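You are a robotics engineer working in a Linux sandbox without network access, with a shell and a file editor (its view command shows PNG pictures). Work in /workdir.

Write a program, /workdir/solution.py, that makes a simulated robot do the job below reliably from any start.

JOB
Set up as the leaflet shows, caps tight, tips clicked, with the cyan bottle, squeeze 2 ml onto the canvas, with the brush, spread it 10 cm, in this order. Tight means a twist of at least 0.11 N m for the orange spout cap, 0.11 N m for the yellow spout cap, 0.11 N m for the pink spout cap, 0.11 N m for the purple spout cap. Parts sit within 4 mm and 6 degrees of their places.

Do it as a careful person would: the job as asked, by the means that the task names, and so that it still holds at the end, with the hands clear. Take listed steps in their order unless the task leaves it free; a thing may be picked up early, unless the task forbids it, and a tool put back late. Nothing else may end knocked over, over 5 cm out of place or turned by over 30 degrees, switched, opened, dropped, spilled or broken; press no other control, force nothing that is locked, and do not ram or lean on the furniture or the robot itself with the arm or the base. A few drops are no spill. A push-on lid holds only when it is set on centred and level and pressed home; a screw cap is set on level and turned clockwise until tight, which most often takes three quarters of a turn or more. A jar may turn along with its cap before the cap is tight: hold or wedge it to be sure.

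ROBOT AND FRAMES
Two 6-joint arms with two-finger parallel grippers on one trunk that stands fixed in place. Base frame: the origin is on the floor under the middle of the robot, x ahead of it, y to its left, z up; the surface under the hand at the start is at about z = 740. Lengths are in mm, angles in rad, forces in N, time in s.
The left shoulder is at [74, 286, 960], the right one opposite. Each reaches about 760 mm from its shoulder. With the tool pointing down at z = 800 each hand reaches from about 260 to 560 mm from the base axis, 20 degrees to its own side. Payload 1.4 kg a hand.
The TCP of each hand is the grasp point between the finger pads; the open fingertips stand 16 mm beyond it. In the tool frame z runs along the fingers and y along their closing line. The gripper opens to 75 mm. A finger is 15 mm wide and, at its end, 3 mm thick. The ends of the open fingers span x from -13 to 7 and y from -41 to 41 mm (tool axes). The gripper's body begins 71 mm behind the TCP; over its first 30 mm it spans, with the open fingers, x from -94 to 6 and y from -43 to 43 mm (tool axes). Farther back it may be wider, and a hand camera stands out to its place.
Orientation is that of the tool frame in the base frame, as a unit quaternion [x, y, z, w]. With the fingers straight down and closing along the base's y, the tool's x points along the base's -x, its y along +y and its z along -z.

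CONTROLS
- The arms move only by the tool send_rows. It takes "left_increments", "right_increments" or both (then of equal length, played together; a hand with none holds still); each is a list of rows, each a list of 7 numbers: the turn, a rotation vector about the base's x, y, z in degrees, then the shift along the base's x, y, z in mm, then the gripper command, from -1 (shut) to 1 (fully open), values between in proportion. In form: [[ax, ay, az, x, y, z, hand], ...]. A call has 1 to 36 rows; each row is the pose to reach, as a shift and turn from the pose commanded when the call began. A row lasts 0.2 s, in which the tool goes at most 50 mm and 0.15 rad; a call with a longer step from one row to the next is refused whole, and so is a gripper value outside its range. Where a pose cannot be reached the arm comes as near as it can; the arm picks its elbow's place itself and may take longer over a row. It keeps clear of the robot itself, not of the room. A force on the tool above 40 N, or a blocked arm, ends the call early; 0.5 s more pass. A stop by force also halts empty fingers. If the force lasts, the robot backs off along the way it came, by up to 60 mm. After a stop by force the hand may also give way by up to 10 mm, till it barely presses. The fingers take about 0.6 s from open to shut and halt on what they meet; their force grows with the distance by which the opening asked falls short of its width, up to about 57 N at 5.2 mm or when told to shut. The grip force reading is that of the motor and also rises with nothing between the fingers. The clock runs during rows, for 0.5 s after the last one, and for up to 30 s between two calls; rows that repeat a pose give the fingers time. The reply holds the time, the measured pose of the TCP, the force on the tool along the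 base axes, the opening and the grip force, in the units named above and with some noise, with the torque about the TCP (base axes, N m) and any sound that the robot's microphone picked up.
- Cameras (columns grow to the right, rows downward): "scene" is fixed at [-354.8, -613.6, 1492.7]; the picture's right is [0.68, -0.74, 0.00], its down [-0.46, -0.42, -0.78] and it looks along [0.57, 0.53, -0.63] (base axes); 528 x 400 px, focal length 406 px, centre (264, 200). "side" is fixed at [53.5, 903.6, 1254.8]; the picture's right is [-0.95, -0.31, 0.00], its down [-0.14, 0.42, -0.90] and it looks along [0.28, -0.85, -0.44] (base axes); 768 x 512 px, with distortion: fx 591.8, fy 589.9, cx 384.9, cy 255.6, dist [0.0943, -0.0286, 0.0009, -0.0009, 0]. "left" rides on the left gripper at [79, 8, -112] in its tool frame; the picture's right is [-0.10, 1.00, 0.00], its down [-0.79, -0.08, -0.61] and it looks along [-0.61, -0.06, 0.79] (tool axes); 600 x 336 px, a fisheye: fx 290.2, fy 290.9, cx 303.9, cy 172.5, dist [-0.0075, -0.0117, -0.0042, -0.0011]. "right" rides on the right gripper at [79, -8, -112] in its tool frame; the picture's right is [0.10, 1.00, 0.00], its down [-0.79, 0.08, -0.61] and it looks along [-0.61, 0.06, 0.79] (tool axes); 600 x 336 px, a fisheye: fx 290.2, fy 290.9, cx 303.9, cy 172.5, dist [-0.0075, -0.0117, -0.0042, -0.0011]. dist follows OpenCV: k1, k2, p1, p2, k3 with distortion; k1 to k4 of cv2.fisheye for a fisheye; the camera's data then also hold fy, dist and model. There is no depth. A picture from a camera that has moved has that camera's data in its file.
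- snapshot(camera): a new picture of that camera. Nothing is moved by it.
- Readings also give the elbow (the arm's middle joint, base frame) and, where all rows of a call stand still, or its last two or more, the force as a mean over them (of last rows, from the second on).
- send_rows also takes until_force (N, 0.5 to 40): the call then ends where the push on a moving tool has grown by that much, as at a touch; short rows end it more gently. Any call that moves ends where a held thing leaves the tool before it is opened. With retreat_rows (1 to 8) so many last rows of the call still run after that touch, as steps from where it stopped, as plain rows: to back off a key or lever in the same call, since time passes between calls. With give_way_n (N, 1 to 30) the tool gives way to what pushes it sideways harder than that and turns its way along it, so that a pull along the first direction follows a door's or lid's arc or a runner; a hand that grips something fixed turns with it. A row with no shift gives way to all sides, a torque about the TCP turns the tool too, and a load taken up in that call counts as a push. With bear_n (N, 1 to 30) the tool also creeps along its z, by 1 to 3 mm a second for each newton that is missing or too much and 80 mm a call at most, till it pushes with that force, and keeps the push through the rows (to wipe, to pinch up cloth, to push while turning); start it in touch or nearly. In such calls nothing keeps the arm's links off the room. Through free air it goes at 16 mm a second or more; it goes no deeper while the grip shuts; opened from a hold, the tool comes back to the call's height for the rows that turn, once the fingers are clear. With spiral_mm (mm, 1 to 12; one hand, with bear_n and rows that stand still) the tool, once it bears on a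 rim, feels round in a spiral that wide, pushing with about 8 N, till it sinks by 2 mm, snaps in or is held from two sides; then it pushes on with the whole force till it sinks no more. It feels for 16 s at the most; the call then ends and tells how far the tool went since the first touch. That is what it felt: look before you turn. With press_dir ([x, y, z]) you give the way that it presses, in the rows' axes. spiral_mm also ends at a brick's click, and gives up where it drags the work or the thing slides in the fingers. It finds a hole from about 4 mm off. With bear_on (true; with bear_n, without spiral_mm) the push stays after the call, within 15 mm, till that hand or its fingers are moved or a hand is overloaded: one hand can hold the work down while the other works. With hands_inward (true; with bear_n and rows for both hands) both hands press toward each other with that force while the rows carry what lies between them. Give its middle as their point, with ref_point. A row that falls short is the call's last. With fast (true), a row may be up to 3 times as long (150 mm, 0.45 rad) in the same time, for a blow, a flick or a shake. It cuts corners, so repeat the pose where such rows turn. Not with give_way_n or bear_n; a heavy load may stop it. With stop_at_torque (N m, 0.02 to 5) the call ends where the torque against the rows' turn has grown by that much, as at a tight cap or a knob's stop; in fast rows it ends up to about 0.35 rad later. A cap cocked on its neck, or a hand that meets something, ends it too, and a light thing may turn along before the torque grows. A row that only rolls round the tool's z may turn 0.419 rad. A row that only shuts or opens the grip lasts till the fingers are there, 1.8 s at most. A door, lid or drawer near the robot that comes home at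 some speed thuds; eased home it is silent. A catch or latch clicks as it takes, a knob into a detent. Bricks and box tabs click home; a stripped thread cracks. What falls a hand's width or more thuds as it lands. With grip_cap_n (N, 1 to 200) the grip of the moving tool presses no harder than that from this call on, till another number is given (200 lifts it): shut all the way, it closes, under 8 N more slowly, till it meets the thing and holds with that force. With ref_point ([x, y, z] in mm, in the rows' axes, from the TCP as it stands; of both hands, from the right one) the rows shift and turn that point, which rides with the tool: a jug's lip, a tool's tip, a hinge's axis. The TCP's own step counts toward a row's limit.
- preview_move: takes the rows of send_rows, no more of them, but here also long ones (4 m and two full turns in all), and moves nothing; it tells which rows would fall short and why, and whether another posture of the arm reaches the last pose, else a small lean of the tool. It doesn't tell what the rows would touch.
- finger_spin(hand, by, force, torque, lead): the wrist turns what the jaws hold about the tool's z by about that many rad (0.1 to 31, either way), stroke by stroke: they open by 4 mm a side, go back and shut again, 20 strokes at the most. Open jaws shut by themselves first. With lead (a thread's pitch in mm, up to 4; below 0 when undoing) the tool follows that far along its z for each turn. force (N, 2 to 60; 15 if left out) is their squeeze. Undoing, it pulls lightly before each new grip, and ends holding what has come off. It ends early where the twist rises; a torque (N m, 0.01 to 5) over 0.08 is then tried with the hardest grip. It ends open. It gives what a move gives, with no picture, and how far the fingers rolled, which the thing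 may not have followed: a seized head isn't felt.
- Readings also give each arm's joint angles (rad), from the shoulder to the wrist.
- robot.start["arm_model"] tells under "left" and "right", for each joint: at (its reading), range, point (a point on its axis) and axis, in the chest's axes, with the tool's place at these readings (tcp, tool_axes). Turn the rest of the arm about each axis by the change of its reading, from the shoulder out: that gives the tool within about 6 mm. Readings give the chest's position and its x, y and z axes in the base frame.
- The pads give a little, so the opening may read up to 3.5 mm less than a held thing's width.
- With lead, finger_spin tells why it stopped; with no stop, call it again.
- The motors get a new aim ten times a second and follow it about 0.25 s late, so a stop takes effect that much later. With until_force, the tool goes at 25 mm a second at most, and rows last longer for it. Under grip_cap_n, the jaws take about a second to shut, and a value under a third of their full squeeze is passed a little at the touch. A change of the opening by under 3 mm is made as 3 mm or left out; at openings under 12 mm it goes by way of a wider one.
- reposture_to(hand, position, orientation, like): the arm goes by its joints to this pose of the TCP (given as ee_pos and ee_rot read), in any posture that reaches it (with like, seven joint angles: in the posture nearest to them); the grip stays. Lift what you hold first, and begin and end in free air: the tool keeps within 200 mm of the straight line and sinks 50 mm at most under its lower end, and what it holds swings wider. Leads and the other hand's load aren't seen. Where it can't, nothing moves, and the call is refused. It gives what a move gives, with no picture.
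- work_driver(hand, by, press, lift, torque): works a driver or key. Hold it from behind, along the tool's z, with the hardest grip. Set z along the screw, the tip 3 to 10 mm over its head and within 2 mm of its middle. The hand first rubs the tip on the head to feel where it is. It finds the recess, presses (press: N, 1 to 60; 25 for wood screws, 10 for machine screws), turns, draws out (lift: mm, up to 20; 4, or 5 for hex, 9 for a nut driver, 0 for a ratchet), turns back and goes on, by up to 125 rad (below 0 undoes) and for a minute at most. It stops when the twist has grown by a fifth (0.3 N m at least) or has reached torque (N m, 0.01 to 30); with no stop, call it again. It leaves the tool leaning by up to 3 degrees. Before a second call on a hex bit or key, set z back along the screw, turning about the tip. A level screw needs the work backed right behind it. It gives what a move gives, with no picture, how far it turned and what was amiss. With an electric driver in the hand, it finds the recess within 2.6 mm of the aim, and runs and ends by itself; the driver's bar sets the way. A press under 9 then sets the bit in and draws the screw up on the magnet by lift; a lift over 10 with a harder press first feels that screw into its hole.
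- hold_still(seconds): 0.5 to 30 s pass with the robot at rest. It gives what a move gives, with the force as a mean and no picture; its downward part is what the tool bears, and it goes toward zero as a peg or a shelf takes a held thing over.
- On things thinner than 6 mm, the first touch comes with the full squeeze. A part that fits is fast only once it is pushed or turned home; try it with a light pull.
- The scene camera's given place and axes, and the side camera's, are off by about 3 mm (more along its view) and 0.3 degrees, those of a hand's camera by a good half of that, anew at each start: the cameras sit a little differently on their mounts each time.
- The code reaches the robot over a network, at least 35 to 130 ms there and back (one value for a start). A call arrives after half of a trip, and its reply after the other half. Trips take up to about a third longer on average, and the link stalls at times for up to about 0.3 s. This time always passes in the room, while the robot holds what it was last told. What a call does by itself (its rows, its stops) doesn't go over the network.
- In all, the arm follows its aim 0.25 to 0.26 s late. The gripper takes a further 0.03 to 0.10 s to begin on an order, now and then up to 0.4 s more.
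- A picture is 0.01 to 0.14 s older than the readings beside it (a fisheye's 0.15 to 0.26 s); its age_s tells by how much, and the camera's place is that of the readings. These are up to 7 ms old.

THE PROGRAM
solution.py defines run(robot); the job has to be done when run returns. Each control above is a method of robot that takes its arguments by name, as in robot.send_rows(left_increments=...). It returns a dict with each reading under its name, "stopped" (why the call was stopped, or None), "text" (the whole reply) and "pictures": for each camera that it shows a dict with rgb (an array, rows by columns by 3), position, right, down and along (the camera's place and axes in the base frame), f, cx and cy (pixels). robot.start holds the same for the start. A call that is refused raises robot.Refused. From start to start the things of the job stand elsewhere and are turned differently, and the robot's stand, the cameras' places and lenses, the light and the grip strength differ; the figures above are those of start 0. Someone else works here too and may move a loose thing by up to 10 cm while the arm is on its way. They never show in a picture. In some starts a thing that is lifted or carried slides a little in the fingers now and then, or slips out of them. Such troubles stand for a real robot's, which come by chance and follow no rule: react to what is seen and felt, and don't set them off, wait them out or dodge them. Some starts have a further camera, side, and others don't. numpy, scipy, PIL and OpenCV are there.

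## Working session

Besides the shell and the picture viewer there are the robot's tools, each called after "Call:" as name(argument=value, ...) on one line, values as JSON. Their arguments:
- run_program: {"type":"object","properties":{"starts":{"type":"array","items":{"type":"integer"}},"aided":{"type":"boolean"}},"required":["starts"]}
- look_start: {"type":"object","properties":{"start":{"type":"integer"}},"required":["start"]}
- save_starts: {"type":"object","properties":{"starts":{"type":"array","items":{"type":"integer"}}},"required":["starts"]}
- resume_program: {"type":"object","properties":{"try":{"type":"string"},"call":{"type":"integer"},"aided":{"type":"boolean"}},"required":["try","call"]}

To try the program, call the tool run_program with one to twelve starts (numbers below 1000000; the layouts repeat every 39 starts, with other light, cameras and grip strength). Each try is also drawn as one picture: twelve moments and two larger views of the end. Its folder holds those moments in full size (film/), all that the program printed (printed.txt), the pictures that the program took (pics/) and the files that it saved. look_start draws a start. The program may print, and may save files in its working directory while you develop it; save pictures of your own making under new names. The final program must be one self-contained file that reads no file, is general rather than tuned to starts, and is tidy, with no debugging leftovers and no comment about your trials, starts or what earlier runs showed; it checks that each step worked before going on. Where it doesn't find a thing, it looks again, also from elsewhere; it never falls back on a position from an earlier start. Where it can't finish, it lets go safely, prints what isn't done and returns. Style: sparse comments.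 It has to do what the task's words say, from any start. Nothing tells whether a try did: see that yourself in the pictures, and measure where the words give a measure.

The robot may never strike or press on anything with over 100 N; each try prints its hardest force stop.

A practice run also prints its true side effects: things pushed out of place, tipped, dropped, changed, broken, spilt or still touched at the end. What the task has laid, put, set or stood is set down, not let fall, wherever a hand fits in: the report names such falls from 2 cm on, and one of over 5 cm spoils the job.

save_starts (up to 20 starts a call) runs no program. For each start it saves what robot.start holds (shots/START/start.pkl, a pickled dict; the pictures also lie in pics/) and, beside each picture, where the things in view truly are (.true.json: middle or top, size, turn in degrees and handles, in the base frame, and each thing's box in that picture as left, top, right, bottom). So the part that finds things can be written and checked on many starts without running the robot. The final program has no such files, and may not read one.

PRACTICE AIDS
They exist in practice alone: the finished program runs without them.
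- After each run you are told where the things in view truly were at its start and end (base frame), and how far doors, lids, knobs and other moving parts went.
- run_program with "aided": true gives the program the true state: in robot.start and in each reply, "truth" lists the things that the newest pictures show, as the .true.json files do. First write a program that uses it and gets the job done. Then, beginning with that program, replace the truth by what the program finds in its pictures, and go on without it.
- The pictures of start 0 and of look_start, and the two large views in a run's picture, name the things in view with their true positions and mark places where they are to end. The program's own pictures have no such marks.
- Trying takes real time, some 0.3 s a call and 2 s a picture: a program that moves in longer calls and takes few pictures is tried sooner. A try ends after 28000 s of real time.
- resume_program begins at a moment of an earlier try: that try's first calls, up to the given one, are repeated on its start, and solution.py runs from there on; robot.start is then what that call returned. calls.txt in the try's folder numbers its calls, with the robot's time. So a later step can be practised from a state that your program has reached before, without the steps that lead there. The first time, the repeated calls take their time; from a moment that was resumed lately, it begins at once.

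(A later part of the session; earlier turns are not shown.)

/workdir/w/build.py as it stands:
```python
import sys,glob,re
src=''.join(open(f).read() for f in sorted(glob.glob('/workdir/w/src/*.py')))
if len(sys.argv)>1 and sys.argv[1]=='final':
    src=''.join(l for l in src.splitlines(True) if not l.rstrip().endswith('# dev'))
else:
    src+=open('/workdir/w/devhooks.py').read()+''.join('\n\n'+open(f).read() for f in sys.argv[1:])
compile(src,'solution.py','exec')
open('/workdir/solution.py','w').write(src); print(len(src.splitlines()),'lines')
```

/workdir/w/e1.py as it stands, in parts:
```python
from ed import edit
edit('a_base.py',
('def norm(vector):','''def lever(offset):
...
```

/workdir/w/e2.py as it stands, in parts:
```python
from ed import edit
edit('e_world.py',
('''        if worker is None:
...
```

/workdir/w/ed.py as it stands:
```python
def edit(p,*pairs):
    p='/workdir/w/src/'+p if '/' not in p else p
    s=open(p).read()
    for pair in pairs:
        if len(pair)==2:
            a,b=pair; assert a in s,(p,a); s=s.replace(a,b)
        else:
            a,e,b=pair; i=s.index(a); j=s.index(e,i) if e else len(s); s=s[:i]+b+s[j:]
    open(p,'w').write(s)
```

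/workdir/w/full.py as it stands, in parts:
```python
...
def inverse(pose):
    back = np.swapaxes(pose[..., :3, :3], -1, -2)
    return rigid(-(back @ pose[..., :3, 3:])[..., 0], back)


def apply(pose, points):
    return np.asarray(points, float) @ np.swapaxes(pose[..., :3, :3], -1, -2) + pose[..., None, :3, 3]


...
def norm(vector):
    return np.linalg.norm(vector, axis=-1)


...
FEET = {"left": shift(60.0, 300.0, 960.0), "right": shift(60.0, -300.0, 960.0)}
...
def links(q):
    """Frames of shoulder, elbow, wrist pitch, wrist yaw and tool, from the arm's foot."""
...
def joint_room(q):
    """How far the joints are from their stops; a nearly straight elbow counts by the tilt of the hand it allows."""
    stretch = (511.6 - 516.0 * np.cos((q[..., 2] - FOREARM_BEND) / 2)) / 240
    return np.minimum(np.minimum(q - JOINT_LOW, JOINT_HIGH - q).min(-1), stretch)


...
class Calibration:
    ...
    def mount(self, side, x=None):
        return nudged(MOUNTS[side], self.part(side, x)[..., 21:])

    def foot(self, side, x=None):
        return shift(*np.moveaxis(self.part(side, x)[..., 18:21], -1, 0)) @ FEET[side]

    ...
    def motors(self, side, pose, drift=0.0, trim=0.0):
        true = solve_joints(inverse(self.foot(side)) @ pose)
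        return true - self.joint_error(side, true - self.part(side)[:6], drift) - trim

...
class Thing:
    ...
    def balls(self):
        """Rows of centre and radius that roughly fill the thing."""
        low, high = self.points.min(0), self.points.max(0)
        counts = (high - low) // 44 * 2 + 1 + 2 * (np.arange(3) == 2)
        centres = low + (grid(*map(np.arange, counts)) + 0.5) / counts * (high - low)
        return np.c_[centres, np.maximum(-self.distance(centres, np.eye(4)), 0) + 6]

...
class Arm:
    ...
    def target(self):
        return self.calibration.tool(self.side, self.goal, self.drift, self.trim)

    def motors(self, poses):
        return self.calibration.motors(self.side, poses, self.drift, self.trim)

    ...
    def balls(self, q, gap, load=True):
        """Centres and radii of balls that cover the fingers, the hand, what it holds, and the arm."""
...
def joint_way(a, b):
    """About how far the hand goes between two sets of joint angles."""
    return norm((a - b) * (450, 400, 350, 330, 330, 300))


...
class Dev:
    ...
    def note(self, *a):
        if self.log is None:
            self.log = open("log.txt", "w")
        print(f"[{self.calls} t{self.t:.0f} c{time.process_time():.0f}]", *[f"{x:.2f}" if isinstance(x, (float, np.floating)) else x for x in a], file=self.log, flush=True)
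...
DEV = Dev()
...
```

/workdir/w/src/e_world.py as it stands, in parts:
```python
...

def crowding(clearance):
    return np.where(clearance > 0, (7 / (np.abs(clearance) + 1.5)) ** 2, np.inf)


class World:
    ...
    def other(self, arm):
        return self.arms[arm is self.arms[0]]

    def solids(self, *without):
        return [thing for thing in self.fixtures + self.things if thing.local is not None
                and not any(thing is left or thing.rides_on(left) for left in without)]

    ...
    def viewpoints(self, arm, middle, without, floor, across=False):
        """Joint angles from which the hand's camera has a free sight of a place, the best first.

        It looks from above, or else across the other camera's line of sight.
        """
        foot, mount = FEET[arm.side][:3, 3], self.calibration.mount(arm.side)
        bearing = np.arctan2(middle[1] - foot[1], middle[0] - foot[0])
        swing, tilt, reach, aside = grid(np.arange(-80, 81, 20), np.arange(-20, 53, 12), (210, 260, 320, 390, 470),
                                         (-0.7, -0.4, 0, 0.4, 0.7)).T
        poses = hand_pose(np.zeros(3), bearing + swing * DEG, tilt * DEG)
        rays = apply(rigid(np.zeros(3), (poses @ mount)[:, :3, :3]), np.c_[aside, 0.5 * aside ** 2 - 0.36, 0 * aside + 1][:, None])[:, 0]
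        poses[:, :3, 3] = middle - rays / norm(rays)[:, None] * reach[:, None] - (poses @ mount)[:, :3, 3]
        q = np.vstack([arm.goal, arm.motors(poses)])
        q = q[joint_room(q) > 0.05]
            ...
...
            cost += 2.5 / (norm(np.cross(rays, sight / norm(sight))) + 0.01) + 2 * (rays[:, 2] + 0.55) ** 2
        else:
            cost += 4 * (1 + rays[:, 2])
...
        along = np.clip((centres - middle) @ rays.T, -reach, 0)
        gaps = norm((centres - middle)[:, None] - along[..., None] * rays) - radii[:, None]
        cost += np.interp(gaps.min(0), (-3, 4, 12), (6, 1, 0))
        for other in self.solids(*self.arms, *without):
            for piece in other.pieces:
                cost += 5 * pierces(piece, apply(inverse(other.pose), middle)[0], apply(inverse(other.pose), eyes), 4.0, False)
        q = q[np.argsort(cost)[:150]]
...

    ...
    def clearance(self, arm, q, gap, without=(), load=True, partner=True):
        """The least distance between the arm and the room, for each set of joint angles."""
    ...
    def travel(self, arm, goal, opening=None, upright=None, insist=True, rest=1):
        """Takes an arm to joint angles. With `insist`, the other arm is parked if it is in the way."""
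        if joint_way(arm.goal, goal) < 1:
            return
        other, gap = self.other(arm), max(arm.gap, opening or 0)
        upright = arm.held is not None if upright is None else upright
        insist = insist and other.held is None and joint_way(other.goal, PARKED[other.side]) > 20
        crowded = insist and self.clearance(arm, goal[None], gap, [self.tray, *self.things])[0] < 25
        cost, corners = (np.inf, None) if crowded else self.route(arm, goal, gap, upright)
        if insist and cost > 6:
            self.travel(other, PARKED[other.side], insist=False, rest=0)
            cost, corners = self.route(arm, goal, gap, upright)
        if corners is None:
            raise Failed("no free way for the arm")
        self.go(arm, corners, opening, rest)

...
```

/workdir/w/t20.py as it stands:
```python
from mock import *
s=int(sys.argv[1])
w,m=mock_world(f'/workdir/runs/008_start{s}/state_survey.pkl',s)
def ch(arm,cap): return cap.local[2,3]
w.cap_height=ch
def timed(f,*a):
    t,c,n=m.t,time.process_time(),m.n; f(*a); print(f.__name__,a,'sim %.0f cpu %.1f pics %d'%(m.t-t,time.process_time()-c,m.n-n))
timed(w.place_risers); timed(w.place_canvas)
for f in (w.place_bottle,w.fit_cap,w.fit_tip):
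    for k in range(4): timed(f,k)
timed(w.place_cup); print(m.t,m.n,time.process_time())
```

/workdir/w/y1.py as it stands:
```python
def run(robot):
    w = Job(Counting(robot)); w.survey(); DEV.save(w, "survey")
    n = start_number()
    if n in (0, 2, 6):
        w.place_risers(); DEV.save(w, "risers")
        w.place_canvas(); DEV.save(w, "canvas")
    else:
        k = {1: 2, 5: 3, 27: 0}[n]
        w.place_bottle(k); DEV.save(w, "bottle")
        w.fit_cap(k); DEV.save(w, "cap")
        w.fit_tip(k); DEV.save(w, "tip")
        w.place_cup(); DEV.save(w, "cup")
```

```bash
cd /workdir/w; python - <<'E'
from ed import edit
edit('e_world.py',
('''        q = q[np.argsort(cost)[:150]]
        return q[self.clearance(arm, q, 30, partner=across or partner.held is not None) > 25] if len(q) else q''',
'''        roomy = self.clearance(arm, q, 30, partner=across or partner.held is not None) > 20 if len(q) else []
        DEV.note("   viewpoints", arm.side, across, len(q), np.sum(roomy), np.sort(cost[roomy])[:3], rays[roomy][cost[roomy].argmin()] if np.any(roomy) else "", reach[roomy][cost[roomy].argmin()] if np.any(roomy) else "")  # dev
        return q[roomy][np.argsort(cost[roomy])]'''))
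E
python t20.py 2 | tail -1; grep -E "plan|sweep|canvas hold|TROUBLE|viewp" /tmp/mock/log.txt
```

```text
1350.8500000000029 114 54.678299479
[26 t0 c1] plan riser 2.02 left direct 46.00
[26 t20 c2]    viewpoints right True 17 7 [ 9.96 10.32 10.48] [ 0.65  0.5  -0.57] 320.20
[26 t35 c2] plan riser 0.82 left direct 24.00
[26 t54 c3]    viewpoints right True 1 0 []  
[26 t65 c3] plan riser 1.18 left direct 31.00
[26 t87 c4]    viewpoints right True 28 10 [9.11 9.65 9.93] [ 0.25  0.7  -0.67] 320.45
[26 t101 c4] plan riser 0.76 left direct 8.00
[26 t118 c5]    viewpoints right True 1 1 [9.47] [ 0.65  0.5  -0.57] 320.23
[26 t132 c6]    viewpoints left False 2 2 [6.83 7.79] [ 0.64  0.25 -0.72] 389.98
[26 t139 c8] canvas hold [-65. -48.] 20.00 1.00 16.00 0.00 3.05 3.53
[26 t161 c8]    viewpoints right False 1 1 [10.8] [ 0.82  0.35 -0.45] 469.85
[26 t178 c11] plan orange bottle 8.60 right [357.46 -54.25] 31.00
[26 t213 c12]    viewpoints right False 36 31 [5.46 5.82 5.83] [ 0.37  0.03 -0.93] 260.03
[26 t217 c12] plan orange bottle 1.74 left direct 46.00
[26 t240 c13]    viewpoints right True 1 1 [12.38] [ 0.81  0.37 -0.45] 469.79
[26 t255 c15] plan yellow bottle 9.83 right [357.46 -54.25] 46.00
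[26 t288 c16]    viewpoints right False 35 32 [6.12 6.38 6.47] [ 0.3  -0.22 -0.93] 259.98
[26 t293 c16] plan yellow bottle 1.99 left direct 46.00
[26 t317 c17]    viewpoints right True 0 0.00 []  
[26 t328 c19] plan pink bottle 8.56 right [357.46 -54.25] 0.00
[26 t355 c20]    viewpoints right False 8 7 [6.04 6.06 6.85] [ 0.07  0.55 -0.83] 320.01
[26 t358 c20] plan pink bottle 2.27 left direct 50.00
[26 t380 c21]    viewpoints right True 1 1 [11.03] [ 0.61  0.55 -0.57] 470.15
[26 t395 c22] plan purple bottle 3.17 left direct 55.00
[26 t418 c23]    viewpoints right True 4 3 [10.28 10.35 11.96] [ 0.65  0.57 -0.5 ] 639.11
[26 t429 c26] plan orange cap 9.08 right [357.46 -54.25] 24.00
[26 t459 c27]    viewpoints right False 24 22 [6.   6.17 6.6 ] [ 0.52  0.22 -0.83] 320.04
[26 t462 c28] plan orange cap 2.27 left direct 46.00
[26 t485 c28]    viewpoints right True 0 0.00 []  
[26 t496 c29] sweep left 46.00 240.00 330.00
[26 t603 c32] plan yellow cap 9.07 right [357.46 -54.25] 8.00
[26 t632 c33]    viewpoints right False 19 17 [6.51 6.67 6.8 ] [ 0.22  0.5  -0.84] 390.03
[26 t635 c33] plan yellow cap 2.42 left direct 46.00
[26 t656 c33]    viewpoints right True 0 0.00 []  
[26 t667 c34] sweep left 42.00 250.00 310.00
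[26 t776 c37] plan pink cap 12.26 right [ 417.23 -144.4 ] 50.00
[26 t811 c38]    viewpoints right False 39 34 [6.58 6.78 6.96] [ 0.56  0.07 -0.83] 320.04
[26 t815 c38] plan pink cap 2.92 left direct 50.00
[26 t836 c39]    viewpoints right True 0 0.00 []  
[26 t847 c40] sweep left 46.00 230.00 280.00
[26 t962 c43] plan purple cap 11.64 right [357.46 -54.25] 31.00
[26 t993 c45]    viewpoints right False 25 22 [6.1  6.3  6.63] [ 0.52  0.22 -0.83] 320.04
[26 t996 c45] plan purple cap 4.40 left direct 50.00
[26 t1020 c46]    viewpoints right True 0 0.00 []  
[26 t1031 c46] sweep right 60.00 320.00 380.00
[26 t1153 c48] plan orange tip 3.09 left direct 46.00
[26 t1177 c48]    viewpoints right True 0 0.00 []  
[26 t1191 c49]    viewpoints right False 24 20 [5.46 5.59 6.06] [ 0.57  0.14 -0.81] 450.04
[26 t1191 c51] plan yellow tip 9.35 right [357.46 -54.25] 8.00
[26 t1218 c51]    viewpoints right False 22 20 [6.   6.47 6.65] [ 0.27  0.26 -0.93] 390.04
[26 t1221 c51] plan yellow tip 3.15 left direct 50.00
[26 t1244 c52]    viewpoints right True 0 0.00 []  
[26 t1257 c52] plan pink tip 3.27 left direct 50.00
[26 t1275 c53]    viewpoints right True 0 0.00 []  
[26 t1288 c53] plan purple tip 8.97 left direct 50.00
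[26 t1304 c54]    viewpoints right True 0 0.00 []  
[26 t1318 c54] plan drip cup 4.38 right direct 60.00
[26 t1340 c55]    viewpoints left True 0 0.00 []  
```

```bash
cd /workdir/w; python - <<'E'
from ed import edit
edit('e_world.py',
('''        foot, mount = FEET[arm.side][:3, 3], self''','        for other in self.solids(*self.arms','''        partner, mount = self.other(arm), self.calibration.mount(arm.side)
        tools = np.vstack([arm.target[None], self.calibration.foot(arm.side) @ POSTURES])
        x, y, z = apply(inverse(tools @ mount), middle)[:, 0].T
        good = (np.abs(x) < 0.8 * z) & (y > -0.42 * z) & (y * z < 0.6 * x ** 2 - 0.25 * z ** 2) & (z > 170)
        good &= tools[:, 2, 3] > floor
        q, eyes, aside = arm.motors(tools[good]), (tools[good] @ mount)[:, :3, 3], (x / z)[good]
        reach = norm(eyes - middle)
        rays = (middle - eyes) / reach[:, None]
        way = joint_way(q, arm.goal)
        cost = reach / 100 + np.abs(aside) + way / 400 + (way > 5) + 0.25 * (q[:, 4:] ** 2).sum(1)
        if across:
            sight = middle - (partner.pose @ self.calibration.mount(partner.side))[:3, 3]
            cost += 2.5 / (norm(np.cross(rays, sight / norm(sight))) + 0.01) + 4 * (rays[:, 2] + 0.5) ** 2
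        else:
            cost += 4 * (1 + rays[:, 2])
        centres, radii = partner.balls(partner.q, partner.gap, False)
        along = (centres - middle) @ rays.T
        gaps = np.sqrt(np.maximum(norm(centres - middle)[:, None] ** 2 - np.minimum(along, 0) ** 2, 0)) - radii[:, None]
        cost += np.interp(gaps.min(0), (-3, 4, 12), (6, 1, 0))
        best = np.argsort(np.where(joint_room(q) > 0.03, cost, np.inf))[:400]
        q, eyes, cost = q[best], eyes[best], cost[best]
        rays, reach = rays[best], reach[best]  # dev
'''),
('def crowding(','''def postures():
    """Many tool poses from the arm's foot, from which to choose one to look from."""
    q = np.random.default_rng(2).uniform((-1.3, -0.6, 0.6, -0.6, -1.1, -1.6), (1.3, 1.3, 2.4, 1.45, 1.1, 1.6), (150000, 6))
    tools = links(q[joint_room(q) > 0.06])[-1]
    return tools[(tools[:, 0, 3] > 130) & (np.abs(tools[:, 2, 3] - 50) < 150) & (tools[:, 2, 2] < -0.3)]


POSTURES = postures()


def crowding('''),
('''        if joint_way(arm.goal, goal) < 1:''','''        if joint_way(arm.goal, goal) < 5:'''))
E
python t20.py 2 | tail -1; grep -E "plan|sweep|canvas hold|TROUBLE|viewp" /tmp/mock/log.txt; python -c "
from dev import *; print(len(POSTURES))"
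```

```text
[26 t0 c1] plan riser 2.02 left direct 46.00
34548Traceback (most recent call last):
  File "/workdir/w/t20.py", line 8, in <module>
    timed(w.place_risers); timed(w.place_canvas)
    ~~~~~^^^^^^^^^^^^^^^^
  File "/workdir/w/t20.py", line 7, in timed
    t,c,n=m.t,time.process_time(),m.n; f(*a); print(f.__name__,a,'sim %.0f cpu %.1f pics %d'%(m.t-t,time.process_time()-c,m.n-n))
                                       ~^^^^
  File "/workdir/w/full.py", line 1566, in place_risers
    self.move(riser, site)
    ~~~~~~~~~^^^^^^^^^^^^^
  File "/workdir/w/full.py", line 1533, in move
    self.set_down(arm, end)
    ~~~~~~~~~~~~~^^^^^^^^^^
  File "/workdir/w/full.py", line 1485, in set_down
    watched = site.depth > 0 and self.watch(arm, site.pose[:3, 3] + (0, 0, site.depth + 18), (site.carrier,))
                                 ~~~~~~~~~~^^^^^^^^^^^^^^^^^^^^^^^^^^^^^^^^^^^^^^^^^^^^^^^^^^^^^^^^^^^^^^^^^^
  File "/workdir/w/full.py", line 1172, in watch
    choices = self.viewpoints(arm, middle, without, TABLE + 130, across)
  File "/workdir/w/full.py", line 1129, in viewpoints
    x, y, z = apply(inverse(tools @ mount), middle)[:, 0].T
              ~~~~~^^^^^^^^^^^^^^^^^^^^^^^^^^^^^^^^
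  File "/workdir/w/full.py", line 58, in apply
    return np.asarray(points, float) @ np.swapaxes(pose[..., :3, :3], -1, -2) + pose[..., None, :3, 3]
           ~~~~~~~~~~~~~~~~~~~~~~~~~~~~~~~~~~~~~~~~~~~~~~~~~~~~~~~~~~~~~~~~~~~^~~~~~~~~~~~~~~~~~~~~~~~
numpy._core._exceptions._ArrayMemoryError: Unable to allocate 26.7 GiB for an array with shape (34549, 34549, 3) and data type float64
```

```bash
cd /workdir/w; python - <<'E'
from ed import edit
edit('a_base.py',("    return np.asarray(points, float) @ np.swapaxes","    return np.atleast_2d(points) @ np.swapaxes"))
E
python t20.py 2 | tail -1; grep -E "plan|sweep|canvas hold|TROUBLE|viewp" /tmp/mock/log.txt
```

```text
1426.9000000000033 158 63.152319453
[26 t0 c1] plan riser 2.02 left direct 46.00
[26 t20 c2]    viewpoints right True 400 225 [8.88 9.07 9.22] [ 0.08  0.85 -0.53] 337.03
[26 t35 c3] plan riser 0.82 left direct 24.00
[26 t54 c3]    viewpoints right True 400 269 [7.68 7.87 8.06] [ 0.1   0.93 -0.35] 292.63
[26 t68 c4] plan riser 1.18 left direct 31.00
[26 t91 c5]    viewpoints right True 400 222 [8.76 8.78 8.83] [ 0.02  0.92 -0.4 ] 301.94
[26 t106 c6] plan riser 0.76 left direct 8.00
[26 t123 c6]    viewpoints right True 400 273 [8.04 8.11 8.28] [-0.08  0.88 -0.48] 282.36
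[26 t137 c7]    viewpoints left False 400 321 [6.18 6.34 6.34] [ 0.6   0.14 -0.79] 351.39
[26 t140 c9] canvas hold [-65. -48.] 20.00 1.00 16.00 0.00 3.03 3.52
[26 t167 c9]    viewpoints right False 400 160 [6.43 6.48 6.63] [ 0.5   0.63 -0.6 ] 208.14
[26 t183 c12] plan orange bottle 8.60 right [357.46 -54.25] 31.00
[26 t216 c13]    viewpoints right False 400 321 [5.2  5.29 5.36] [ 0.22  0.39 -0.89] 249.66
[26 t219 c13] plan orange bottle 1.74 left direct 46.00
[26 t242 c14]    viewpoints right True 400 294 [9.07 9.14 9.31] [ 0.26  0.89 -0.38] 264.66
[26 t259 c17] plan yellow bottle 9.83 right [357.46 -54.25] 46.00
[26 t292 c18]    viewpoints right False 400 325 [5.4  5.71 5.71] [ 0.22  0.39 -0.89] 249.66
[26 t295 c18] plan yellow bottle 1.99 left direct 46.00
[26 t318 c19]    viewpoints right True 400 275 [8.95 9.02 9.14] [ 0.16  0.93 -0.33] 322.60
[26 t334 c22] plan pink bottle 8.56 right [357.46 -54.25] 0.00
[26 t363 c23]    viewpoints right False 400 320 [4.84 4.85 4.9 ] [ 0.46  0.12 -0.88] 277.64
[26 t366 c23] plan pink bottle 2.27 left direct 50.00
[26 t389 c24]    viewpoints right True 400 258 [8.29 8.71 8.82] [ 0.2   0.89 -0.4 ] 260.36
[26 t405 c24] plan purple bottle 3.17 left direct 55.00
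[26 t430 c26]    viewpoints right True 400 258 [8.33 8.46 8.65] [ 0.63  0.67 -0.38] 293.70
[26 t445 c29] plan orange cap 9.09 right [357.46 -54.25] 24.00
[26 t474 c30]    viewpoints right False 400 329 [5.64 5.64 5.66] [ 0.33  0.26 -0.91] 328.98
[26 t477 c30] plan orange cap 2.27 left direct 46.00
[26 t501 c31]    viewpoints right True 400 298 [9.85 9.87 9.88] [ 0.76  0.62 -0.17] 292.53
[26 t516 c32] sweep left 46.00 240.00 330.00
[26 t628 c34] plan yellow cap 9.07 right [357.46 -54.25] 8.00
[26 t656 c35]    viewpoints right False 400 327 [5.26 5.28 5.33] [ 0.42  0.11 -0.9 ] 309.69
[26 t659 c36] plan yellow cap 2.42 left direct 46.00
[26 t682 c36]    viewpoints right True 400 275 [9.25 9.33 9.41] [ 0.66  0.69 -0.29] 306.81
[26 t697 c37] sweep left 42.00 250.00 310.00
[26 t806 c40] plan pink cap 12.64 right [ 417.23 -144.4 ] 50.00
[26 t841 c41]    viewpoints right False 400 347 [6.41 6.44 6.46] [ 0.11  0.06 -0.99] 292.73
[26 t845 c41] plan pink cap 2.92 left direct 50.00
[26 t868 c42]    viewpoints right True 400 246 [8.97 8.98 9.21] [ 0.61  0.78 -0.13] 246.79
[26 t883 c43] sweep left 46.00 230.00 280.00
[26 t1002 c46] plan purple cap 11.63 right [357.46 -54.25] 31.00
[26 t1033 c47]    viewpoints right False 400 332 [5.84 5.84 5.85] [ 0.42  0.11 -0.9 ] 309.69
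[26 t1037 c48] plan purple cap 4.40 left direct 50.00
[26 t1062 c49]    viewpoints right True 400 249 [8.83 8.84 8.92] [ 0.63  0.72 -0.29] 254.10
[26 t1076 c49] sweep right 60.00 320.00 380.00
[26 t1197 c50] plan orange tip 3.09 left direct 46.00
[26 t1221 c51]    viewpoints right True 400 305 [9.3  9.52 9.56] [ 0.73  0.66 -0.18] 291.84
[26 t1239 c52]    viewpoints right False 400 341 [5.95 5.98 6.09] [ 0.34  0.16 -0.93] 336.13
[26 t1243 c55] plan yellow tip 9.35 right [357.46 -54.25] 8.00
[26 t1270 c56]    viewpoints right False 400 328 [5.34 5.34 5.39] [ 0.4   0.1  -0.91] 319.43
[26 t1273 c56] plan yellow tip 3.15 left direct 50.00
[26 t1296 c57]    viewpoints right True 400 288 [8.93 9.13 9.14] [ 0.51  0.82 -0.27] 308.94
[26 t1314 c58] plan pink tip 3.27 left direct 50.00
[26 t1336 c59]    viewpoints right True 400 251 [8.41 8.65 8.77] [ 0.6   0.77 -0.2 ] 223.86
[26 t1354 c60] plan purple tip 8.97 left direct 50.00
[26 t1374 c61]    viewpoints right True 400 255 [8.31 8.42 8.56] [ 0.62  0.73 -0.29] 271.30
[26 t1391 c62] plan drip cup 4.42 right direct 60.00
[26 t1411 c63]    viewpoints left True 400 278 [7.9  7.98 8.28] [ 0.64 -0.58 -0.51] 256.66
```

```bash
cd /workdir/w; python build.py y1.py
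```

```text
1826 lines
```

Call:
run_program(starts=[0,2,6,1,5,27], aided=true)

```text
start 0: the program ran to its end; ended at 291 s after 131 calls; force stops 0; side effects: none; picture: runs/021_start0/film.png
truly, at the start (base frame, mm): stool riser middle [231.0, 431.0, 770.0], turned -58.0 degrees; stool riser middle [282.0, 268.0, 770.0], turned -108.0 degrees; stool riser middle [311.0, 349.0, 770.0], turned 72.0 degrees; stool riser middle [321.0, 455.0, 770.0], turned 154.0 degrees; canvas middle [460.0, 335.0, 799.0], turned -90.0 degrees; short orange bottle middle [313.0, -545.0, 795.0], turned -40.0 degrees; short yellow bottle middle [398.0, -519.0, 795.0], turned -51.0 degrees; short pink bottle middle [431.0, -245.0, 795.0], turned 34.0 degrees; short purple bottle middle [326.0, -455.0, 795.0], turned -96.0 degrees; small drip cup middle [424.0, -338.0, 770.0], turned 16.0 degrees; orange spout cap middle [219.0, -121.0, 760.0], turned 81.0 degrees; orange spout tip middle [492.0, -219.0, 749.0], turned 100.0 degrees; yellow spout cap middle [542.0, -370.0, 760.0], turned 168.0 degrees; yellow spout tip middle [536.0, -257.0, 749.0], turned 67.0 degrees; pink spout cap middle [241.0, -281.0, 760.0], turned 160.0 degrees; pink spout tip middle [220.0, -212.0, 749.0], turned -64.0 degrees
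truly, at the end (base frame, mm): stool riser middle [336.0, 104.0, 784.0], turned -90.0 degrees; stool riser middle [421.0, -105.0, 784.0], turned -180.0 degrees; stool riser middle [420.0, 104.0, 784.0], turned 90.0 degrees; stool riser middle [337.0, -105.0, 784.0], turned 0.0 degrees; canvas middle [378.0, -4.0, 823.0], turned -89.0 degrees; short orange bottle middle [313.0, -545.0, 795.0], turned -40.0 degrees; short yellow bottle middle [398.0, -519.0, 795.0], turned -51.0 degrees; short pink bottle middle [431.0, -245.0, 795.0], turned 34.0 degrees; short purple bottle middle [326.0, -455.0, 795.0], turned -96.0 degrees; small drip cup middle [424.0, -338.0, 770.0], turned 16.0 degrees; orange spout cap middle [219.0, -121.0, 760.0], turned 81.0 degrees; orange spout tip middle [492.0, -219.0, 749.0], turned 100.0 degrees; yellow spout cap middle [542.0, -370.0, 760.0], turned 168.0 degrees; yellow spout tip middle [536.0, -257.0, 749.0], turned 67.0 degrees; pink spout cap middle [241.0, -281.0, 760.0], turned 160.0 degrees; pink spout tip middle [220.0, -212.0, 749.0], turned -64.0 degrees

start 2: the program ran to its end; ended at 347 s after 168 calls; force stops 0; side effects: none; picture: runs/021_start2/film.png
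truly, at the start (base frame, mm): stool riser middle [383.0, 445.0, 770.0], turned 1.0 degrees; stool riser middle [398.0, 336.0, 770.0], turned 157.0 degrees; stool riser middle [374.0, 550.0, 770.0], turned 41.0 degrees; stool riser middle [491.0, 447.0, 770.0], turned 158.0 degrees; canvas middle [610.0, 435.0, 799.0], turned -90.0 degrees; short orange bottle middle [589.0, -232.0, 795.0], turned -17.0 degrees; short yellow bottle middle [686.0, -338.0, 795.0], turned 10.0 degrees; short pink bottle middle [392.0, -367.0, 795.0], turned 79.0 degrees; short purple bottle middle [343.0, -288.0, 795.0], turned 52.0 degrees; small drip cup middle [756.0, -166.0, 770.0], turned -3.0 degrees; orange spout cap middle [558.0, -390.0, 760.0], turned -116.0 degrees; orange spout tip middle [417.0, -88.0, 749.0], turned -79.0 degrees; yellow spout cap middle [479.0, -453.0, 760.0], turned 70.0 degrees; yellow spout tip middle [498.0, -272.0, 749.0], turned 165.0 degrees; pink spout cap middle [609.0, -152.0, 760.0], turned 121.0 degrees; pink spout tip middle [358.0, -103.0, 749.0], turned 170.0 degrees
truly, at the end (base frame, mm): stool riser middle [571.0, 204.0, 784.0], turned 0.0 degrees; stool riser middle [487.0, -6.0, 784.0], turned 180.0 degrees; stool riser middle [571.0, -6.0, 784.0], turned 0.0 degrees; stool riser middle [487.0, 204.0, 784.0], turned 180.0 degrees; canvas middle [528.0, 99.0, 823.0], turned -90.0 degrees; short orange bottle middle [589.0, -232.0, 795.0], turned -17.0 degrees; short yellow bottle middle [686.0, -338.0, 795.0], turned 10.0 degrees; short pink bottle middle [392.0, -367.0, 795.0], turned 79.0 degrees; short purple bottle middle [343.0, -288.0, 795.0], turned 52.0 degrees; small drip cup middle [756.0, -166.0, 770.0], turned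 -3.0 degrees; orange spout cap middle [558.0, -390.0, 760.0], turned -116.0 degrees; orange spout tip middle [417.0, -88.0, 749.0], turned -79.0 degrees; yellow spout cap middle [479.0, -453.0, 760.0], turned 70.0 degrees; yellow spout tip middle [498.0, -272.0, 749.0], turned 165.0 degrees; pink spout cap middle [609.0, -152.0, 760.0], turned 121.0 degrees; pink spout tip middle [358.0, -103.0, 749.0], turned 170.0 degrees

start 6: the program crashed; ended at 223 s after 106 calls; force stops 0; side effects: none; picture: runs/021_start6/film.png
truly, at the start (base frame, mm): stool riser middle [383.0, 389.0, 770.0], turned 70.0 degrees; stool riser middle [359.0, 271.0, 770.0], turned -171.0 degrees; stool riser middle [308.0, 363.0, 770.0], turned -88.0 degrees; stool riser middle [276.0, 242.0, 770.0], turned 153.0 degrees; canvas middle [510.0, 335.0, 799.0], turned -90.0 degrees; short orange bottle middle [383.0, -299.0, 795.0], turned -6.0 degrees; short yellow bottle middle [454.0, -339.0, 795.0], turned 79.0 degrees; short pink bottle middle [448.0, -467.0, 795.0], turned 32.0 degrees; short purple bottle middle [632.0, -247.0, 795.0], turned -133.0 degrees; small drip cup middle [530.0, -308.0, 770.0], turned -3.0 degrees; orange spout cap middle [398.0, -238.0, 760.0], turned 104.0 degrees; orange spout tip middle [258.0, -476.0, 749.0], turned 10.0 degrees; yellow spout cap middle [638.0, -393.0, 760.0], turned -91.0 degrees; yellow spout tip middle [303.0, -479.0, 749.0], turned 98.0 degrees; pink spout cap middle [227.0, -349.0, 760.0], turned -116.0 degrees; pink spout tip middle [478.0, -235.0, 749.0], turned 96.0 degrees
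truly, at the end (base frame, mm): stool riser middle [386.0, -106.0, 784.0], turned 0.0 degrees; stool riser middle [471.0, 104.0, 784.0], turned -180.0 degrees; stool riser middle [386.0, 105.0, 784.0], turned -90.0 degrees; stool riser middle [471.0, -105.0, 784.0], turned 90.0 degrees; canvas middle [510.0, 335.0, 799.0], turned -90.0 degrees; short orange bottle middle [383.0, -299.0, 795.0], turned -6.0 degrees; short yellow bottle middle [454.0, -339.0, 795.0], turned 79.0 degrees; short pink bottle middle [448.0, -467.0, 795.0], turned 32.0 degrees; short purple bottle middle [632.0, -247.0, 795.0], turned -133.0 degrees; small drip cup middle [530.0, -308.0, 770.0], turned -3.0 degrees; orange spout cap middle [398.0, -238.0, 760.0], turned 104.0 degrees; orange spout tip middle [258.0, -476.0, 749.0], turned 10.0 degrees; yellow spout cap middle [638.0, -393.0, 760.0], turned -91.0 degrees; yellow spout tip middle [303.0, -479.0, 749.0], turned 98.0 degrees; pink spout cap middle [227.0, -349.0, 760.0], turned -116.0 degrees; pink spout tip middle [478.0, -235.0, 749.0], turned 96.0 degrees
Traceback (most recent call last):
  File "solution.py", line 1820, in run
    w.place_canvas(); DEV.save(w, "canvas")
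    ~~~~~~~~~~~~~~^^
  File "solution.py", line 1594, in place_canvas
    self.travel(arm, arm.motors(clear_of(canvas, tool)), 44)
    ~~~~~~~~~~~^^^^^^^^^^^^^^^^^^^^^^^^^^^^^^^^^^^^^^^^^^^^^
  File "solution.py", line 1279, in travel
    self.go(arm, corners, opening, rest)
    ~~~~~~~^^^^^^^^^^^^^^^^^^^^^^^^^^^^^
  File "solution.py", line 1283, in go
    if not arm.follow(corners, 40.0 if arm.held is None else 30.0, opening=opening, rest=rest):
           ~~~~~~~~~~^^^^^^^^^^^^^^^^^^^^^^^^^^^^^^^^^^^^^^^^^^^^^^^^^^^^^^^^^^^^^^^^^^^^^^^^^
  File "solution.py", line 897, in follow
    return self.play(np.stack([np.interp(at, length, c) for c in corners.T], 1), **options)
           ~~~~~~~~~^^^^^^^^^^^^^^^^^^^^^^^^^^^^^^^^^^^^^^^^^^^^^^^^^^^^^^^^^^^^^^^^^^^^^^^
  File "solution.py", line 861, in play
    raise Failed("a place is out of reach")
<run_path>.Failed: a place is out of reach

start 1: the program crashed; ended at 378 s after 155 calls; force stops 0; side effects: pour pink tip is still touched; picture: runs/021_start1/film.png
truly, at the start (base frame, mm): stool riser middle [427.0, 491.0, 770.0], turned -129.0 degrees; stool riser middle [424.0, 570.0, 770.0], turned 57.0 degrees; stool riser middle [367.0, 272.0, 770.0], turned 168.0 degrees; stool riser middle [440.0, 320.0, 770.0], turned 60.0 degrees; canvas middle [560.0, 385.0, 799.0], turned -90.0 degrees; short orange bottle middle [548.0, -437.0, 795.0], turned -68.0 degrees; short yellow bottle middle [400.0, -487.0, 795.0], turned -136.0 degrees; short pink bottle middle [364.0, -237.0, 795.0], turned -160.0 degrees; short purple bottle middle [344.0, -370.0, 795.0], turned -87.0 degrees; small drip cup middle [323.0, -457.0, 770.0], turned 76.0 degrees; orange spout cap middle [346.0,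 -111.0, 760.0], turned -173.0 degrees; orange spout tip middle [419.0, -281.0, 749.0], turned 124.0 degrees; yellow spout cap middle [399.0, -161.0, 760.0], turned 172.0 degrees; yellow spout tip middle [659.0, -169.0, 749.0], turned 133.0 degrees; pink spout cap middle [503.0, -207.0, 760.0], turned 29.0 degrees; pink spout tip middle [625.0, -245.0, 749.0], turned -27.0 degrees
truly, at the end (base frame, mm): stool riser middle [427.0, 491.0, 770.0], turned -129.0 degrees; stool riser middle [424.0, 570.0, 770.0], turned 57.0 degrees; stool riser middle [367.0, 272.0, 770.0], turned 168.0 degrees; stool riser middle [440.0, 320.0, 770.0], turned 60.0 degrees; canvas middle [560.0, 385.0, 799.0], turned -90.0 degrees; short orange bottle middle [548.0, -437.0, 795.0], turned -68.0 degrees; short yellow bottle middle [400.0, -487.0, 795.0], turned -136.0 degrees; short pink bottle middle [609.0, 50.0, 809.0], turned 99.0 degrees; short purple bottle middle [344.0, -370.0, 795.0], turned -87.0 degrees; small drip cup middle [323.0, -457.0, 770.0], turned 76.0 degrees; orange spout cap middle [346.0, -111.0, 760.0], turned -173.0 degrees; orange spout tip middle [419.0, -281.0, 749.0], turned 124.0 degrees; yellow spout cap middle [399.0, -161.0, 760.0], turned 172.0 degrees; yellow spout tip middle [659.0, -169.0, 749.0], turned 133.0 degrees; pink spout cap middle [609.0, 50.0, 871.0], turned -82.0 degrees; pink spout tip middle [609.0, 50.0, 904.0], turned 22.0 degrees
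Traceback (most recent call last):
  File "solution.py", line 1825, in run
    w.fit_tip(k); DEV.save(w, "tip")
    ~~~~~~~~~^^^
  File "solution.py", line 1708, in fit_tip
    self.move(self.tips[k], Site(self.caps[k], shift(0, 0, 27), 13, 6))
    ~~~~~~~~~^^^^^^^^^^^^^^^^^^^^^^^^^^^^^^^^^^^^^^^^^^^^^^^^^^^^^^^^^^
  File "solution.py", line 1533, in move
    self.set_down(arm, end)
    ~~~~~~~~~~~~~^^^^^^^^^^
  File "solution.py", line 1494, in set_down
    raise Failed(f"the {thing.name} does not go into its place")
<run_path>.Failed: the pink tip does not go into its place

start 5: the program crashed; ended at 405 s after 159 calls; force stops 0; side effects: pour purple tip is still touched; picture: runs/021_start5/film.png
truly, at the start (base frame, mm): stool riser middle [476.0, 309.0, 770.0], turned 33.0 degrees; stool riser middle [392.0, 319.0, 770.0], turned -122.0 degrees; stool riser middle [454.0, 513.0, 770.0], turned 76.0 degrees; stool riser middle [380.0, 208.0, 770.0], turned 132.0 degrees; canvas middle [610.0, 385.0, 799.0], turned -90.0 degrees; short orange bottle middle [481.0, -351.0, 795.0], turned -93.0 degrees; short yellow bottle middle [570.0, -443.0, 795.0], turned -49.0 degrees; short pink bottle middle [424.0, -277.0, 795.0], turned -119.0 degrees; short purple bottle middle [440.0, -451.0, 795.0], turned 4.0 degrees; small drip cup middle [677.0, -185.0, 770.0], turned 124.0 degrees; orange spout cap middle [436.0, -164.0, 760.0], turned 10.0 degrees; orange spout tip middle [655.0, -391.0, 749.0], turned -26.0 degrees; yellow spout cap middle [354.0, -252.0, 760.0], turned -28.0 degrees; yellow spout tip middle [575.0, -155.0, 749.0], turned 88.0 degrees; pink spout cap middle [622.0, -260.0, 760.0], turned -40.0 degrees; pink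 spout tip middle [357.0, -160.0, 749.0], turned -14.0 degrees
truly, at the end (base frame, mm): stool riser middle [476.0, 309.0, 770.0], turned 33.0 degrees; stool riser middle [392.0, 319.0, 770.0], turned -122.0 degrees; stool riser middle [454.0, 513.0, 770.0], turned 76.0 degrees; stool riser middle [380.0, 208.0, 770.0], turned 132.0 degrees; canvas middle [610.0, 385.0, 799.0], turned -90.0 degrees; short orange bottle middle [481.0, -351.0, 795.0], turned -93.0 degrees; short yellow bottle middle [570.0, -443.0, 795.0], turned -49.0 degrees; short pink bottle middle [424.0, -277.0, 795.0], turned -119.0 degrees; short purple bottle middle [606.0, -85.0, 809.0], turned -68.0 degrees; small drip cup middle [712.0, -267.0, 770.0], turned 125.0 degrees; orange spout cap middle [432.0, -172.0, 760.0], turned 20.0 degrees; orange spout tip middle [655.0, -391.0, 749.0], turned -26.0 degrees; yellow spout cap middle [354.0, -252.0, 760.0], turned -28.0 degrees; yellow spout tip middle [556.0, -190.0, 749.0], turned 166.0 degrees; pink spout cap middle [622.0, -260.0, 760.0], turned -40.0 degrees; pink spout tip middle [357.0, -160.0, 749.0], turned -14.0 degrees
Traceback (most recent call last):
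  File "solution.py", line 1825, in run
    w.fit_tip(k); DEV.save(w, "tip")
    ~~~~~~~~~^^^
  File "solution.py", line 1708, in fit_tip
    self.move(self.tips[k], Site(self.caps[k], shift(0, 0, 27), 13, 6))
    ~~~~~~~~~^^^^^^^^^^^^^^^^^^^^^^^^^^^^^^^^^^^^^^^^^^^^^^^^^^^^^^^^^^
  File "solution.py", line 1533, in move
    self.set_down(arm, end)
    ~~~~~~~~~~~~~^^^^^^^^^^
  File "solution.py", line 1494, in set_down
    raise Failed(f"the {thing.name} does not go into its place")
<run_path>.Failed: the purple tip does not go into its place

start 27: the program crashed; ended at 325 s after 124 calls; force stops 0; side effects: pour orange tip is still touched; picture: runs/021_start27/film.png
truly, at the start (base frame, mm): stool riser middle [242.0, 339.0, 770.0], turned -110.0 degrees; stool riser middle [332.0, 322.0, 770.0], turned 160.0 degrees; stool riser middle [317.0, 472.0, 770.0], turned -5.0 degrees; stool riser middle [231.0, 251.0, 770.0], turned 59.0 degrees; canvas middle [460.0, 435.0, 799.0], turned -90.0 degrees; short orange bottle middle [522.0, -158.0, 795.0], turned 114.0 degrees; short yellow bottle middle [299.0, -178.0, 795.0], turned -172.0 degrees; short pink bottle middle [412.0, -134.0, 795.0], turned 34.0 degrees; short purple bottle middle [292.0, -282.0, 795.0], turned -169.0 degrees; small drip cup middle [412.0, -371.0, 770.0], turned -30.0 degrees; orange spout cap middle [237.0, -103.0, 760.0], turned 12.0 degrees; orange spout tip middle [348.0, -144.0, 749.0], turned 78.0 degrees; yellow spout cap middle [611.0, -261.0, 760.0], turned -22.0 degrees; yellow spout tip middle [343.0, -397.0, 749.0], turned 64.0 degrees; pink spout cap middle [235.0, -204.0, 760.0], turned -108.0 degrees; pink spout tip middle [209.0, -345.0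, 749.0], turned -157.0 degrees
truly, at the end (base frame, mm): stool riser middle [242.0, 339.0, 770.0], turned -110.0 degrees; stool riser middle [332.0, 322.0, 770.0], turned 160.0 degrees; stool riser middle [317.0, 472.0, 770.0], turned -5.0 degrees; stool riser middle [231.0, 251.0, 770.0], turned 59.0 degrees; canvas middle [460.0, 435.0, 799.0], turned -90.0 degrees; short orange bottle middle [508.0, 236.0, 809.0], turned -171.0 degrees; short yellow bottle middle [299.0, -178.0, 795.0], turned -172.0 degrees; short pink bottle middle [412.0, -134.0, 795.0], turned 34.0 degrees; short purple bottle middle [292.0, -282.0, 795.0], turned -169.0 degrees; small drip cup middle [412.0, -371.0, 770.0], turned -30.0 degrees; orange spout cap middle [508.0, 236.0, 871.0], turned 167.0 degrees; orange spout tip middle [507.0, 236.0, 906.0], turned 140.0 degrees; yellow spout cap middle [611.0, -261.0, 760.0], turned -22.0 degrees; yellow spout tip middle [343.0, -397.0, 749.0], turned 64.0 degrees; pink spout cap middle [235.0, -204.0, 760.0], turned -108.0 degrees; pink spout tip middle [209.0, -345.0, 749.0], turned -157.0 degrees
Traceback (most recent call last):
  File "solution.py", line 1825, in run
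    w.fit_tip(k); DEV.save(w, "tip")
    ~~~~~~~~~^^^
  File "solution.py", line 1708, in fit_tip
    self.move(self.tips[k], Site(self.caps[k], shift(0, 0, 27), 13, 6))
    ~~~~~~~~~^^^^^^^^^^^^^^^^^^^^^^^^^^^^^^^^^^^^^^^^^^^^^^^^^^^^^^^^^^
  File "solution.py", line 1533, in move
    self.set_down(arm, end)
    ~~~~~~~~~~~~~^^^^^^^^^^
  File "solution.py", line 1494, in set_down
    raise Failed(f"the {thing.name} does not go into its place")
<run_path>.Failed: the orange tip does not go into its place
```

```bash
cd /workdir/runs; grep -vE "  sent|TEXT|tray|view |gauge|viewpoints|seek" 021_start1/log.txt | sed -n '21,200p' | cut -c1-200
```

```text
[26 t50 c34] left [-0.54 -0.29 -0.81 -2.    1.11 -3.01  0.    0.05  0.05  0.31  0.21  0.1   0.1   0.    0.   -0.    0.    0.05] [-4.35  0.22 -0.34  0.22 -0.31 -0.33] [-0.02 -0.06  0.  ]
[26 t50 c34] right [-1.01 -0.62 -0.92  0.41  1.36 -2.97  0.    0.05  0.08  0.35  0.28  0.1   0.06  0.02 -0.02 -0.01  0.03  0.04] [ 3.9  -0.2  -1.63  1.57  0.93 -0.57] [-0.14 -0.12 -0.04]
[26 t50 c34] SAVED survey call 26
[26 t50 c34] plan pink bottle 2.06 left direct 50.00
[28 t85 c35] refit pink bottle 0.94 57.00 [ 0.04  0.73  0.04 -0.   -0.   -0.  ] [0.84 0.93]
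[29 t89 c35] settle [-0.33 -1.45  1.97 -3.5  -2.47  0.9 ]
[30 t91 c35] at grasp [ 0.04  1.52 -4.19]
[36 t103 c35] measured pink bottle 0.96 145.00 [-2.56  1.53 50.99] lean 0.86
[37 t107 c35] settle [  2.39  -0.68   4.75  -8.56 -13.16  -1.27]
[39 t107 c36] measured pink bottle 0.94 157.00 [-3.99  1.12 24.8 ] lean 0.55
[40 t111 c36] settle [ 0.03  0.3  -1.4   0.04  0.14  4.02]
[42 t111 c36] measured pink bottle 0.95 155.00 [ 0.19  0.84 30.52] lean 0.05
[43 t115 c36] entered 0 [ 0.55  0.2  12.59]
[44 t117 c36] down [-1.5   0.75 -0.92 -0.19  0.19 -0.01]
[48 t119 c37] PLACED pink bottle (np.float64(0.9380839625994365), np.float64(120.0)) [-0.38 -0.17  0.29 -0.33 -0.49 29.99]
[48 t119 c37] SAVED bottle call 48
[48 t119 c37] plan pink cap 3.27 right direct 50.00
[50 t124 c37] refit pink cap 0.92 101.00 [-0.38 -1.39  0.23 -0.   -0.    0.  ] [0.97 0.73]
[51 t129 c37] settle [ 0.88 -0.06  0.91  0.67 -1.9  -3.02]
[52 t130 c37] at grasp [ 0.63 -0.01 -0.86]
[59 t149 c38] measured pink cap 0.79 117.00 [-2.27  1.91 37.12] lean 0.40
[60 t153 c38] settle [ 1.43  0.81  2.93  4.03 -4.88  4.03]
[62 t153 c38] measured pink cap 0.77 114.00 [ 0.22 -0.57 10.32] lean 1.23
[63 t157 c38] entered 0 [-0.63 -0.5  -1.93]
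[64 t158 c38] down [-0.83 -0.2  -1.63 -0.1   0.14  0.01]
[68 t160 c39] PLACED pink cap (np.float64(0.9201474092045768), np.float64(122.0)) [ 0.37 -0.11 -0.52  0.69 -0.49 -9.99]
[68 t160 c39] SAVED cap_on2 call 68
[68 t160 c39] sweep left 50.00 260.00 350.00
[72 t175 c39] settle [ 0.4   0.72 -0.92  1.44  0.3   0.91]
[73 t175 c39] cap height 102.53
[86 t230 c40] cap height 97.83
[91 t248 c40] cap height 96.06
[92 t248 c40]    TRUTH short pink bottle [608.0, 50.0, 809.0] -149.00 0
[92 t248 c40]    TRUTH pink spout cap [608.0, 50.0, 871.0] 51.00 0
[92 t248 c40]    TRUTH pink spout tip [625.0, -245.0, 749.0] -27.00 0
[95 t256 c40]    TRUTH short pink bottle [609.0, 50.0, 809.0] 180.00 0
[95 t256 c40]    TRUTH pink spout cap [609.0, 50.0, 871.0] 6.00 0
[95 t256 c40]    TRUTH pink spout tip [625.0, -245.0, 749.0] -27.00 0
[97 t263 c40]    TRUTH short pink bottle [608.0, 49.0, 809.0] 143.00 0
[97 t263 c40]    TRUTH pink spout cap [608.0, 49.0, 871.0] -37.00 0
[97 t263 c40]    TRUTH pink spout tip [625.0, -245.0, 749.0] -27.00 0
[99 t269 c40]    TRUTH short pink bottle [608.0, 50.0, 809.0] 100.00 0
[99 t269 c40]    TRUTH pink spout cap [608.0, 50.0, 871.0] -80.00 0
[99 t269 c40]    TRUTH pink spout tip [625.0, -245.0, 749.0] -27.00 0
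[100 t269 c40] cap height 95.85
[101 t271 c40] SAVED cap call 101
[103 t275 c40] refit pink tip 0.99 25.00 [ 2.26 -0.17  0.01 -0.   -0.   -0.  ] [0.93 0.69]
[103 t275 c40] plan pink tip 4.83 right direct 50.00
[105 t280 c41] refit pink tip 0.99 49.00 [-2.11 -0.28 -0.11 -0.   -0.    0.  ] [1.13 0.77]
[106 t284 c41] settle [ 1.28 -0.21  1.57  3.08 -3.38 -2.59]
[107 t286 c41] at grasp [-0.3  -0.43 -2.06]
[114 t301 c41] measured pink tip 0.94 43.00 [ 1.23  0.09 40.57] lean 0.38
[115 t305 c41] settle [-0.6   0.28 -0.78 -2.89  3.6   1.6 ]
[117 t305 c41] measured pink tip 0.92 43.00 [ 1.58  0.96 20.68] lean 0.42
[118 t309 c41] entered 0 [ 4.07  2.41 12.18]
[120 t313 c42] settle [-0.16  0.18  1.41  0.34 -2.31  3.76]
[122 t313 c42] measured pink tip 0.88 42.00 [ 1.    0.18 17.99] lean 0.13
[123 t319 c42] entered 1.80 [0.44 0.37 3.63]
[124 t322 c42] pressed 14 [ 3.39  2.17  2.73  1.05 -1.45  0.06]
[125 t326 c42] pressed 22 [ 3.53  2.99  3.21  1.01 -1.13 -0.06]
[126 t329 c42] pressed 28 [ 8.33  9.05  3.75  2.26 -2.87  0.33]
[128 t333 c42] settle [  7.61   2.51  12.36  28.77 -45.62 -10.94]
[130 t333 c42] measured pink tip 0.67 29.00 [-4.26  1.45  7.84] lean 2.82
[131 t337 c42] settle [  8.55   6.44  10.43  32.93 -50.62  -2.31]
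[133 t337 c43] measured pink tip 0.90 35.00 [-11.26  -9.07   7.35] lean 3.40
[134 t341 c43] settle [ 3.06  2.02  2.82  6.86 -9.52  2.82]
[136 t341 c43] measured pink tip 0.88 40.00 [-1.9  -2.18 17.35] lean 0.71
[137 t345 c43] settle [ 0.71 -0.61 -3.45  1.18  4.37 -1.8 ]
[139 t345 c44] measured pink tip 0.95 42.00 [ 1.74  0.06 23.6 ] lean 0.67
[140 t351 c44] entered 3.00 [ 2.12 -0.24  6.55]
[141 t354 c44] pressed 14 [ 7.67 -2.02  3.32  0.26 -0.91 -0.73]
[142 t356 c44] pressed 22 [13.39  3.41  9.58  1.12 -2.41 -0.76]
[143 t359 c44] pressed 28 [18.27  4.17  3.34  1.4  -3.47 -0.74]
[145 t363 c44] settle [-1.11 -4.45  5.7  -7.72  0.47 -1.7 ]
[147 t363 c44] measured pink tip 0.89 36.00 [ 1.72  5.2  13.29] lean 0.85
[148 t367 c44] settle [-1.48 -1.63 -2.5  -5.41  8.17  0.57]
[150 t367 c45] measured pink tip 0.92 43.00 [ 2.97  1.82 22.53] lean 1.08
[151 t371 c45] settle [-0.11 -0.14  0.96 -4.9   1.39 -3.32]
[153 t371 c46] measured pink tip 0.89 41.00 [ 0.63  1.56 18.07] lean 0.50
[154 t377 c46] entered 4.00 [ 5.58  2.6  12.75]
```

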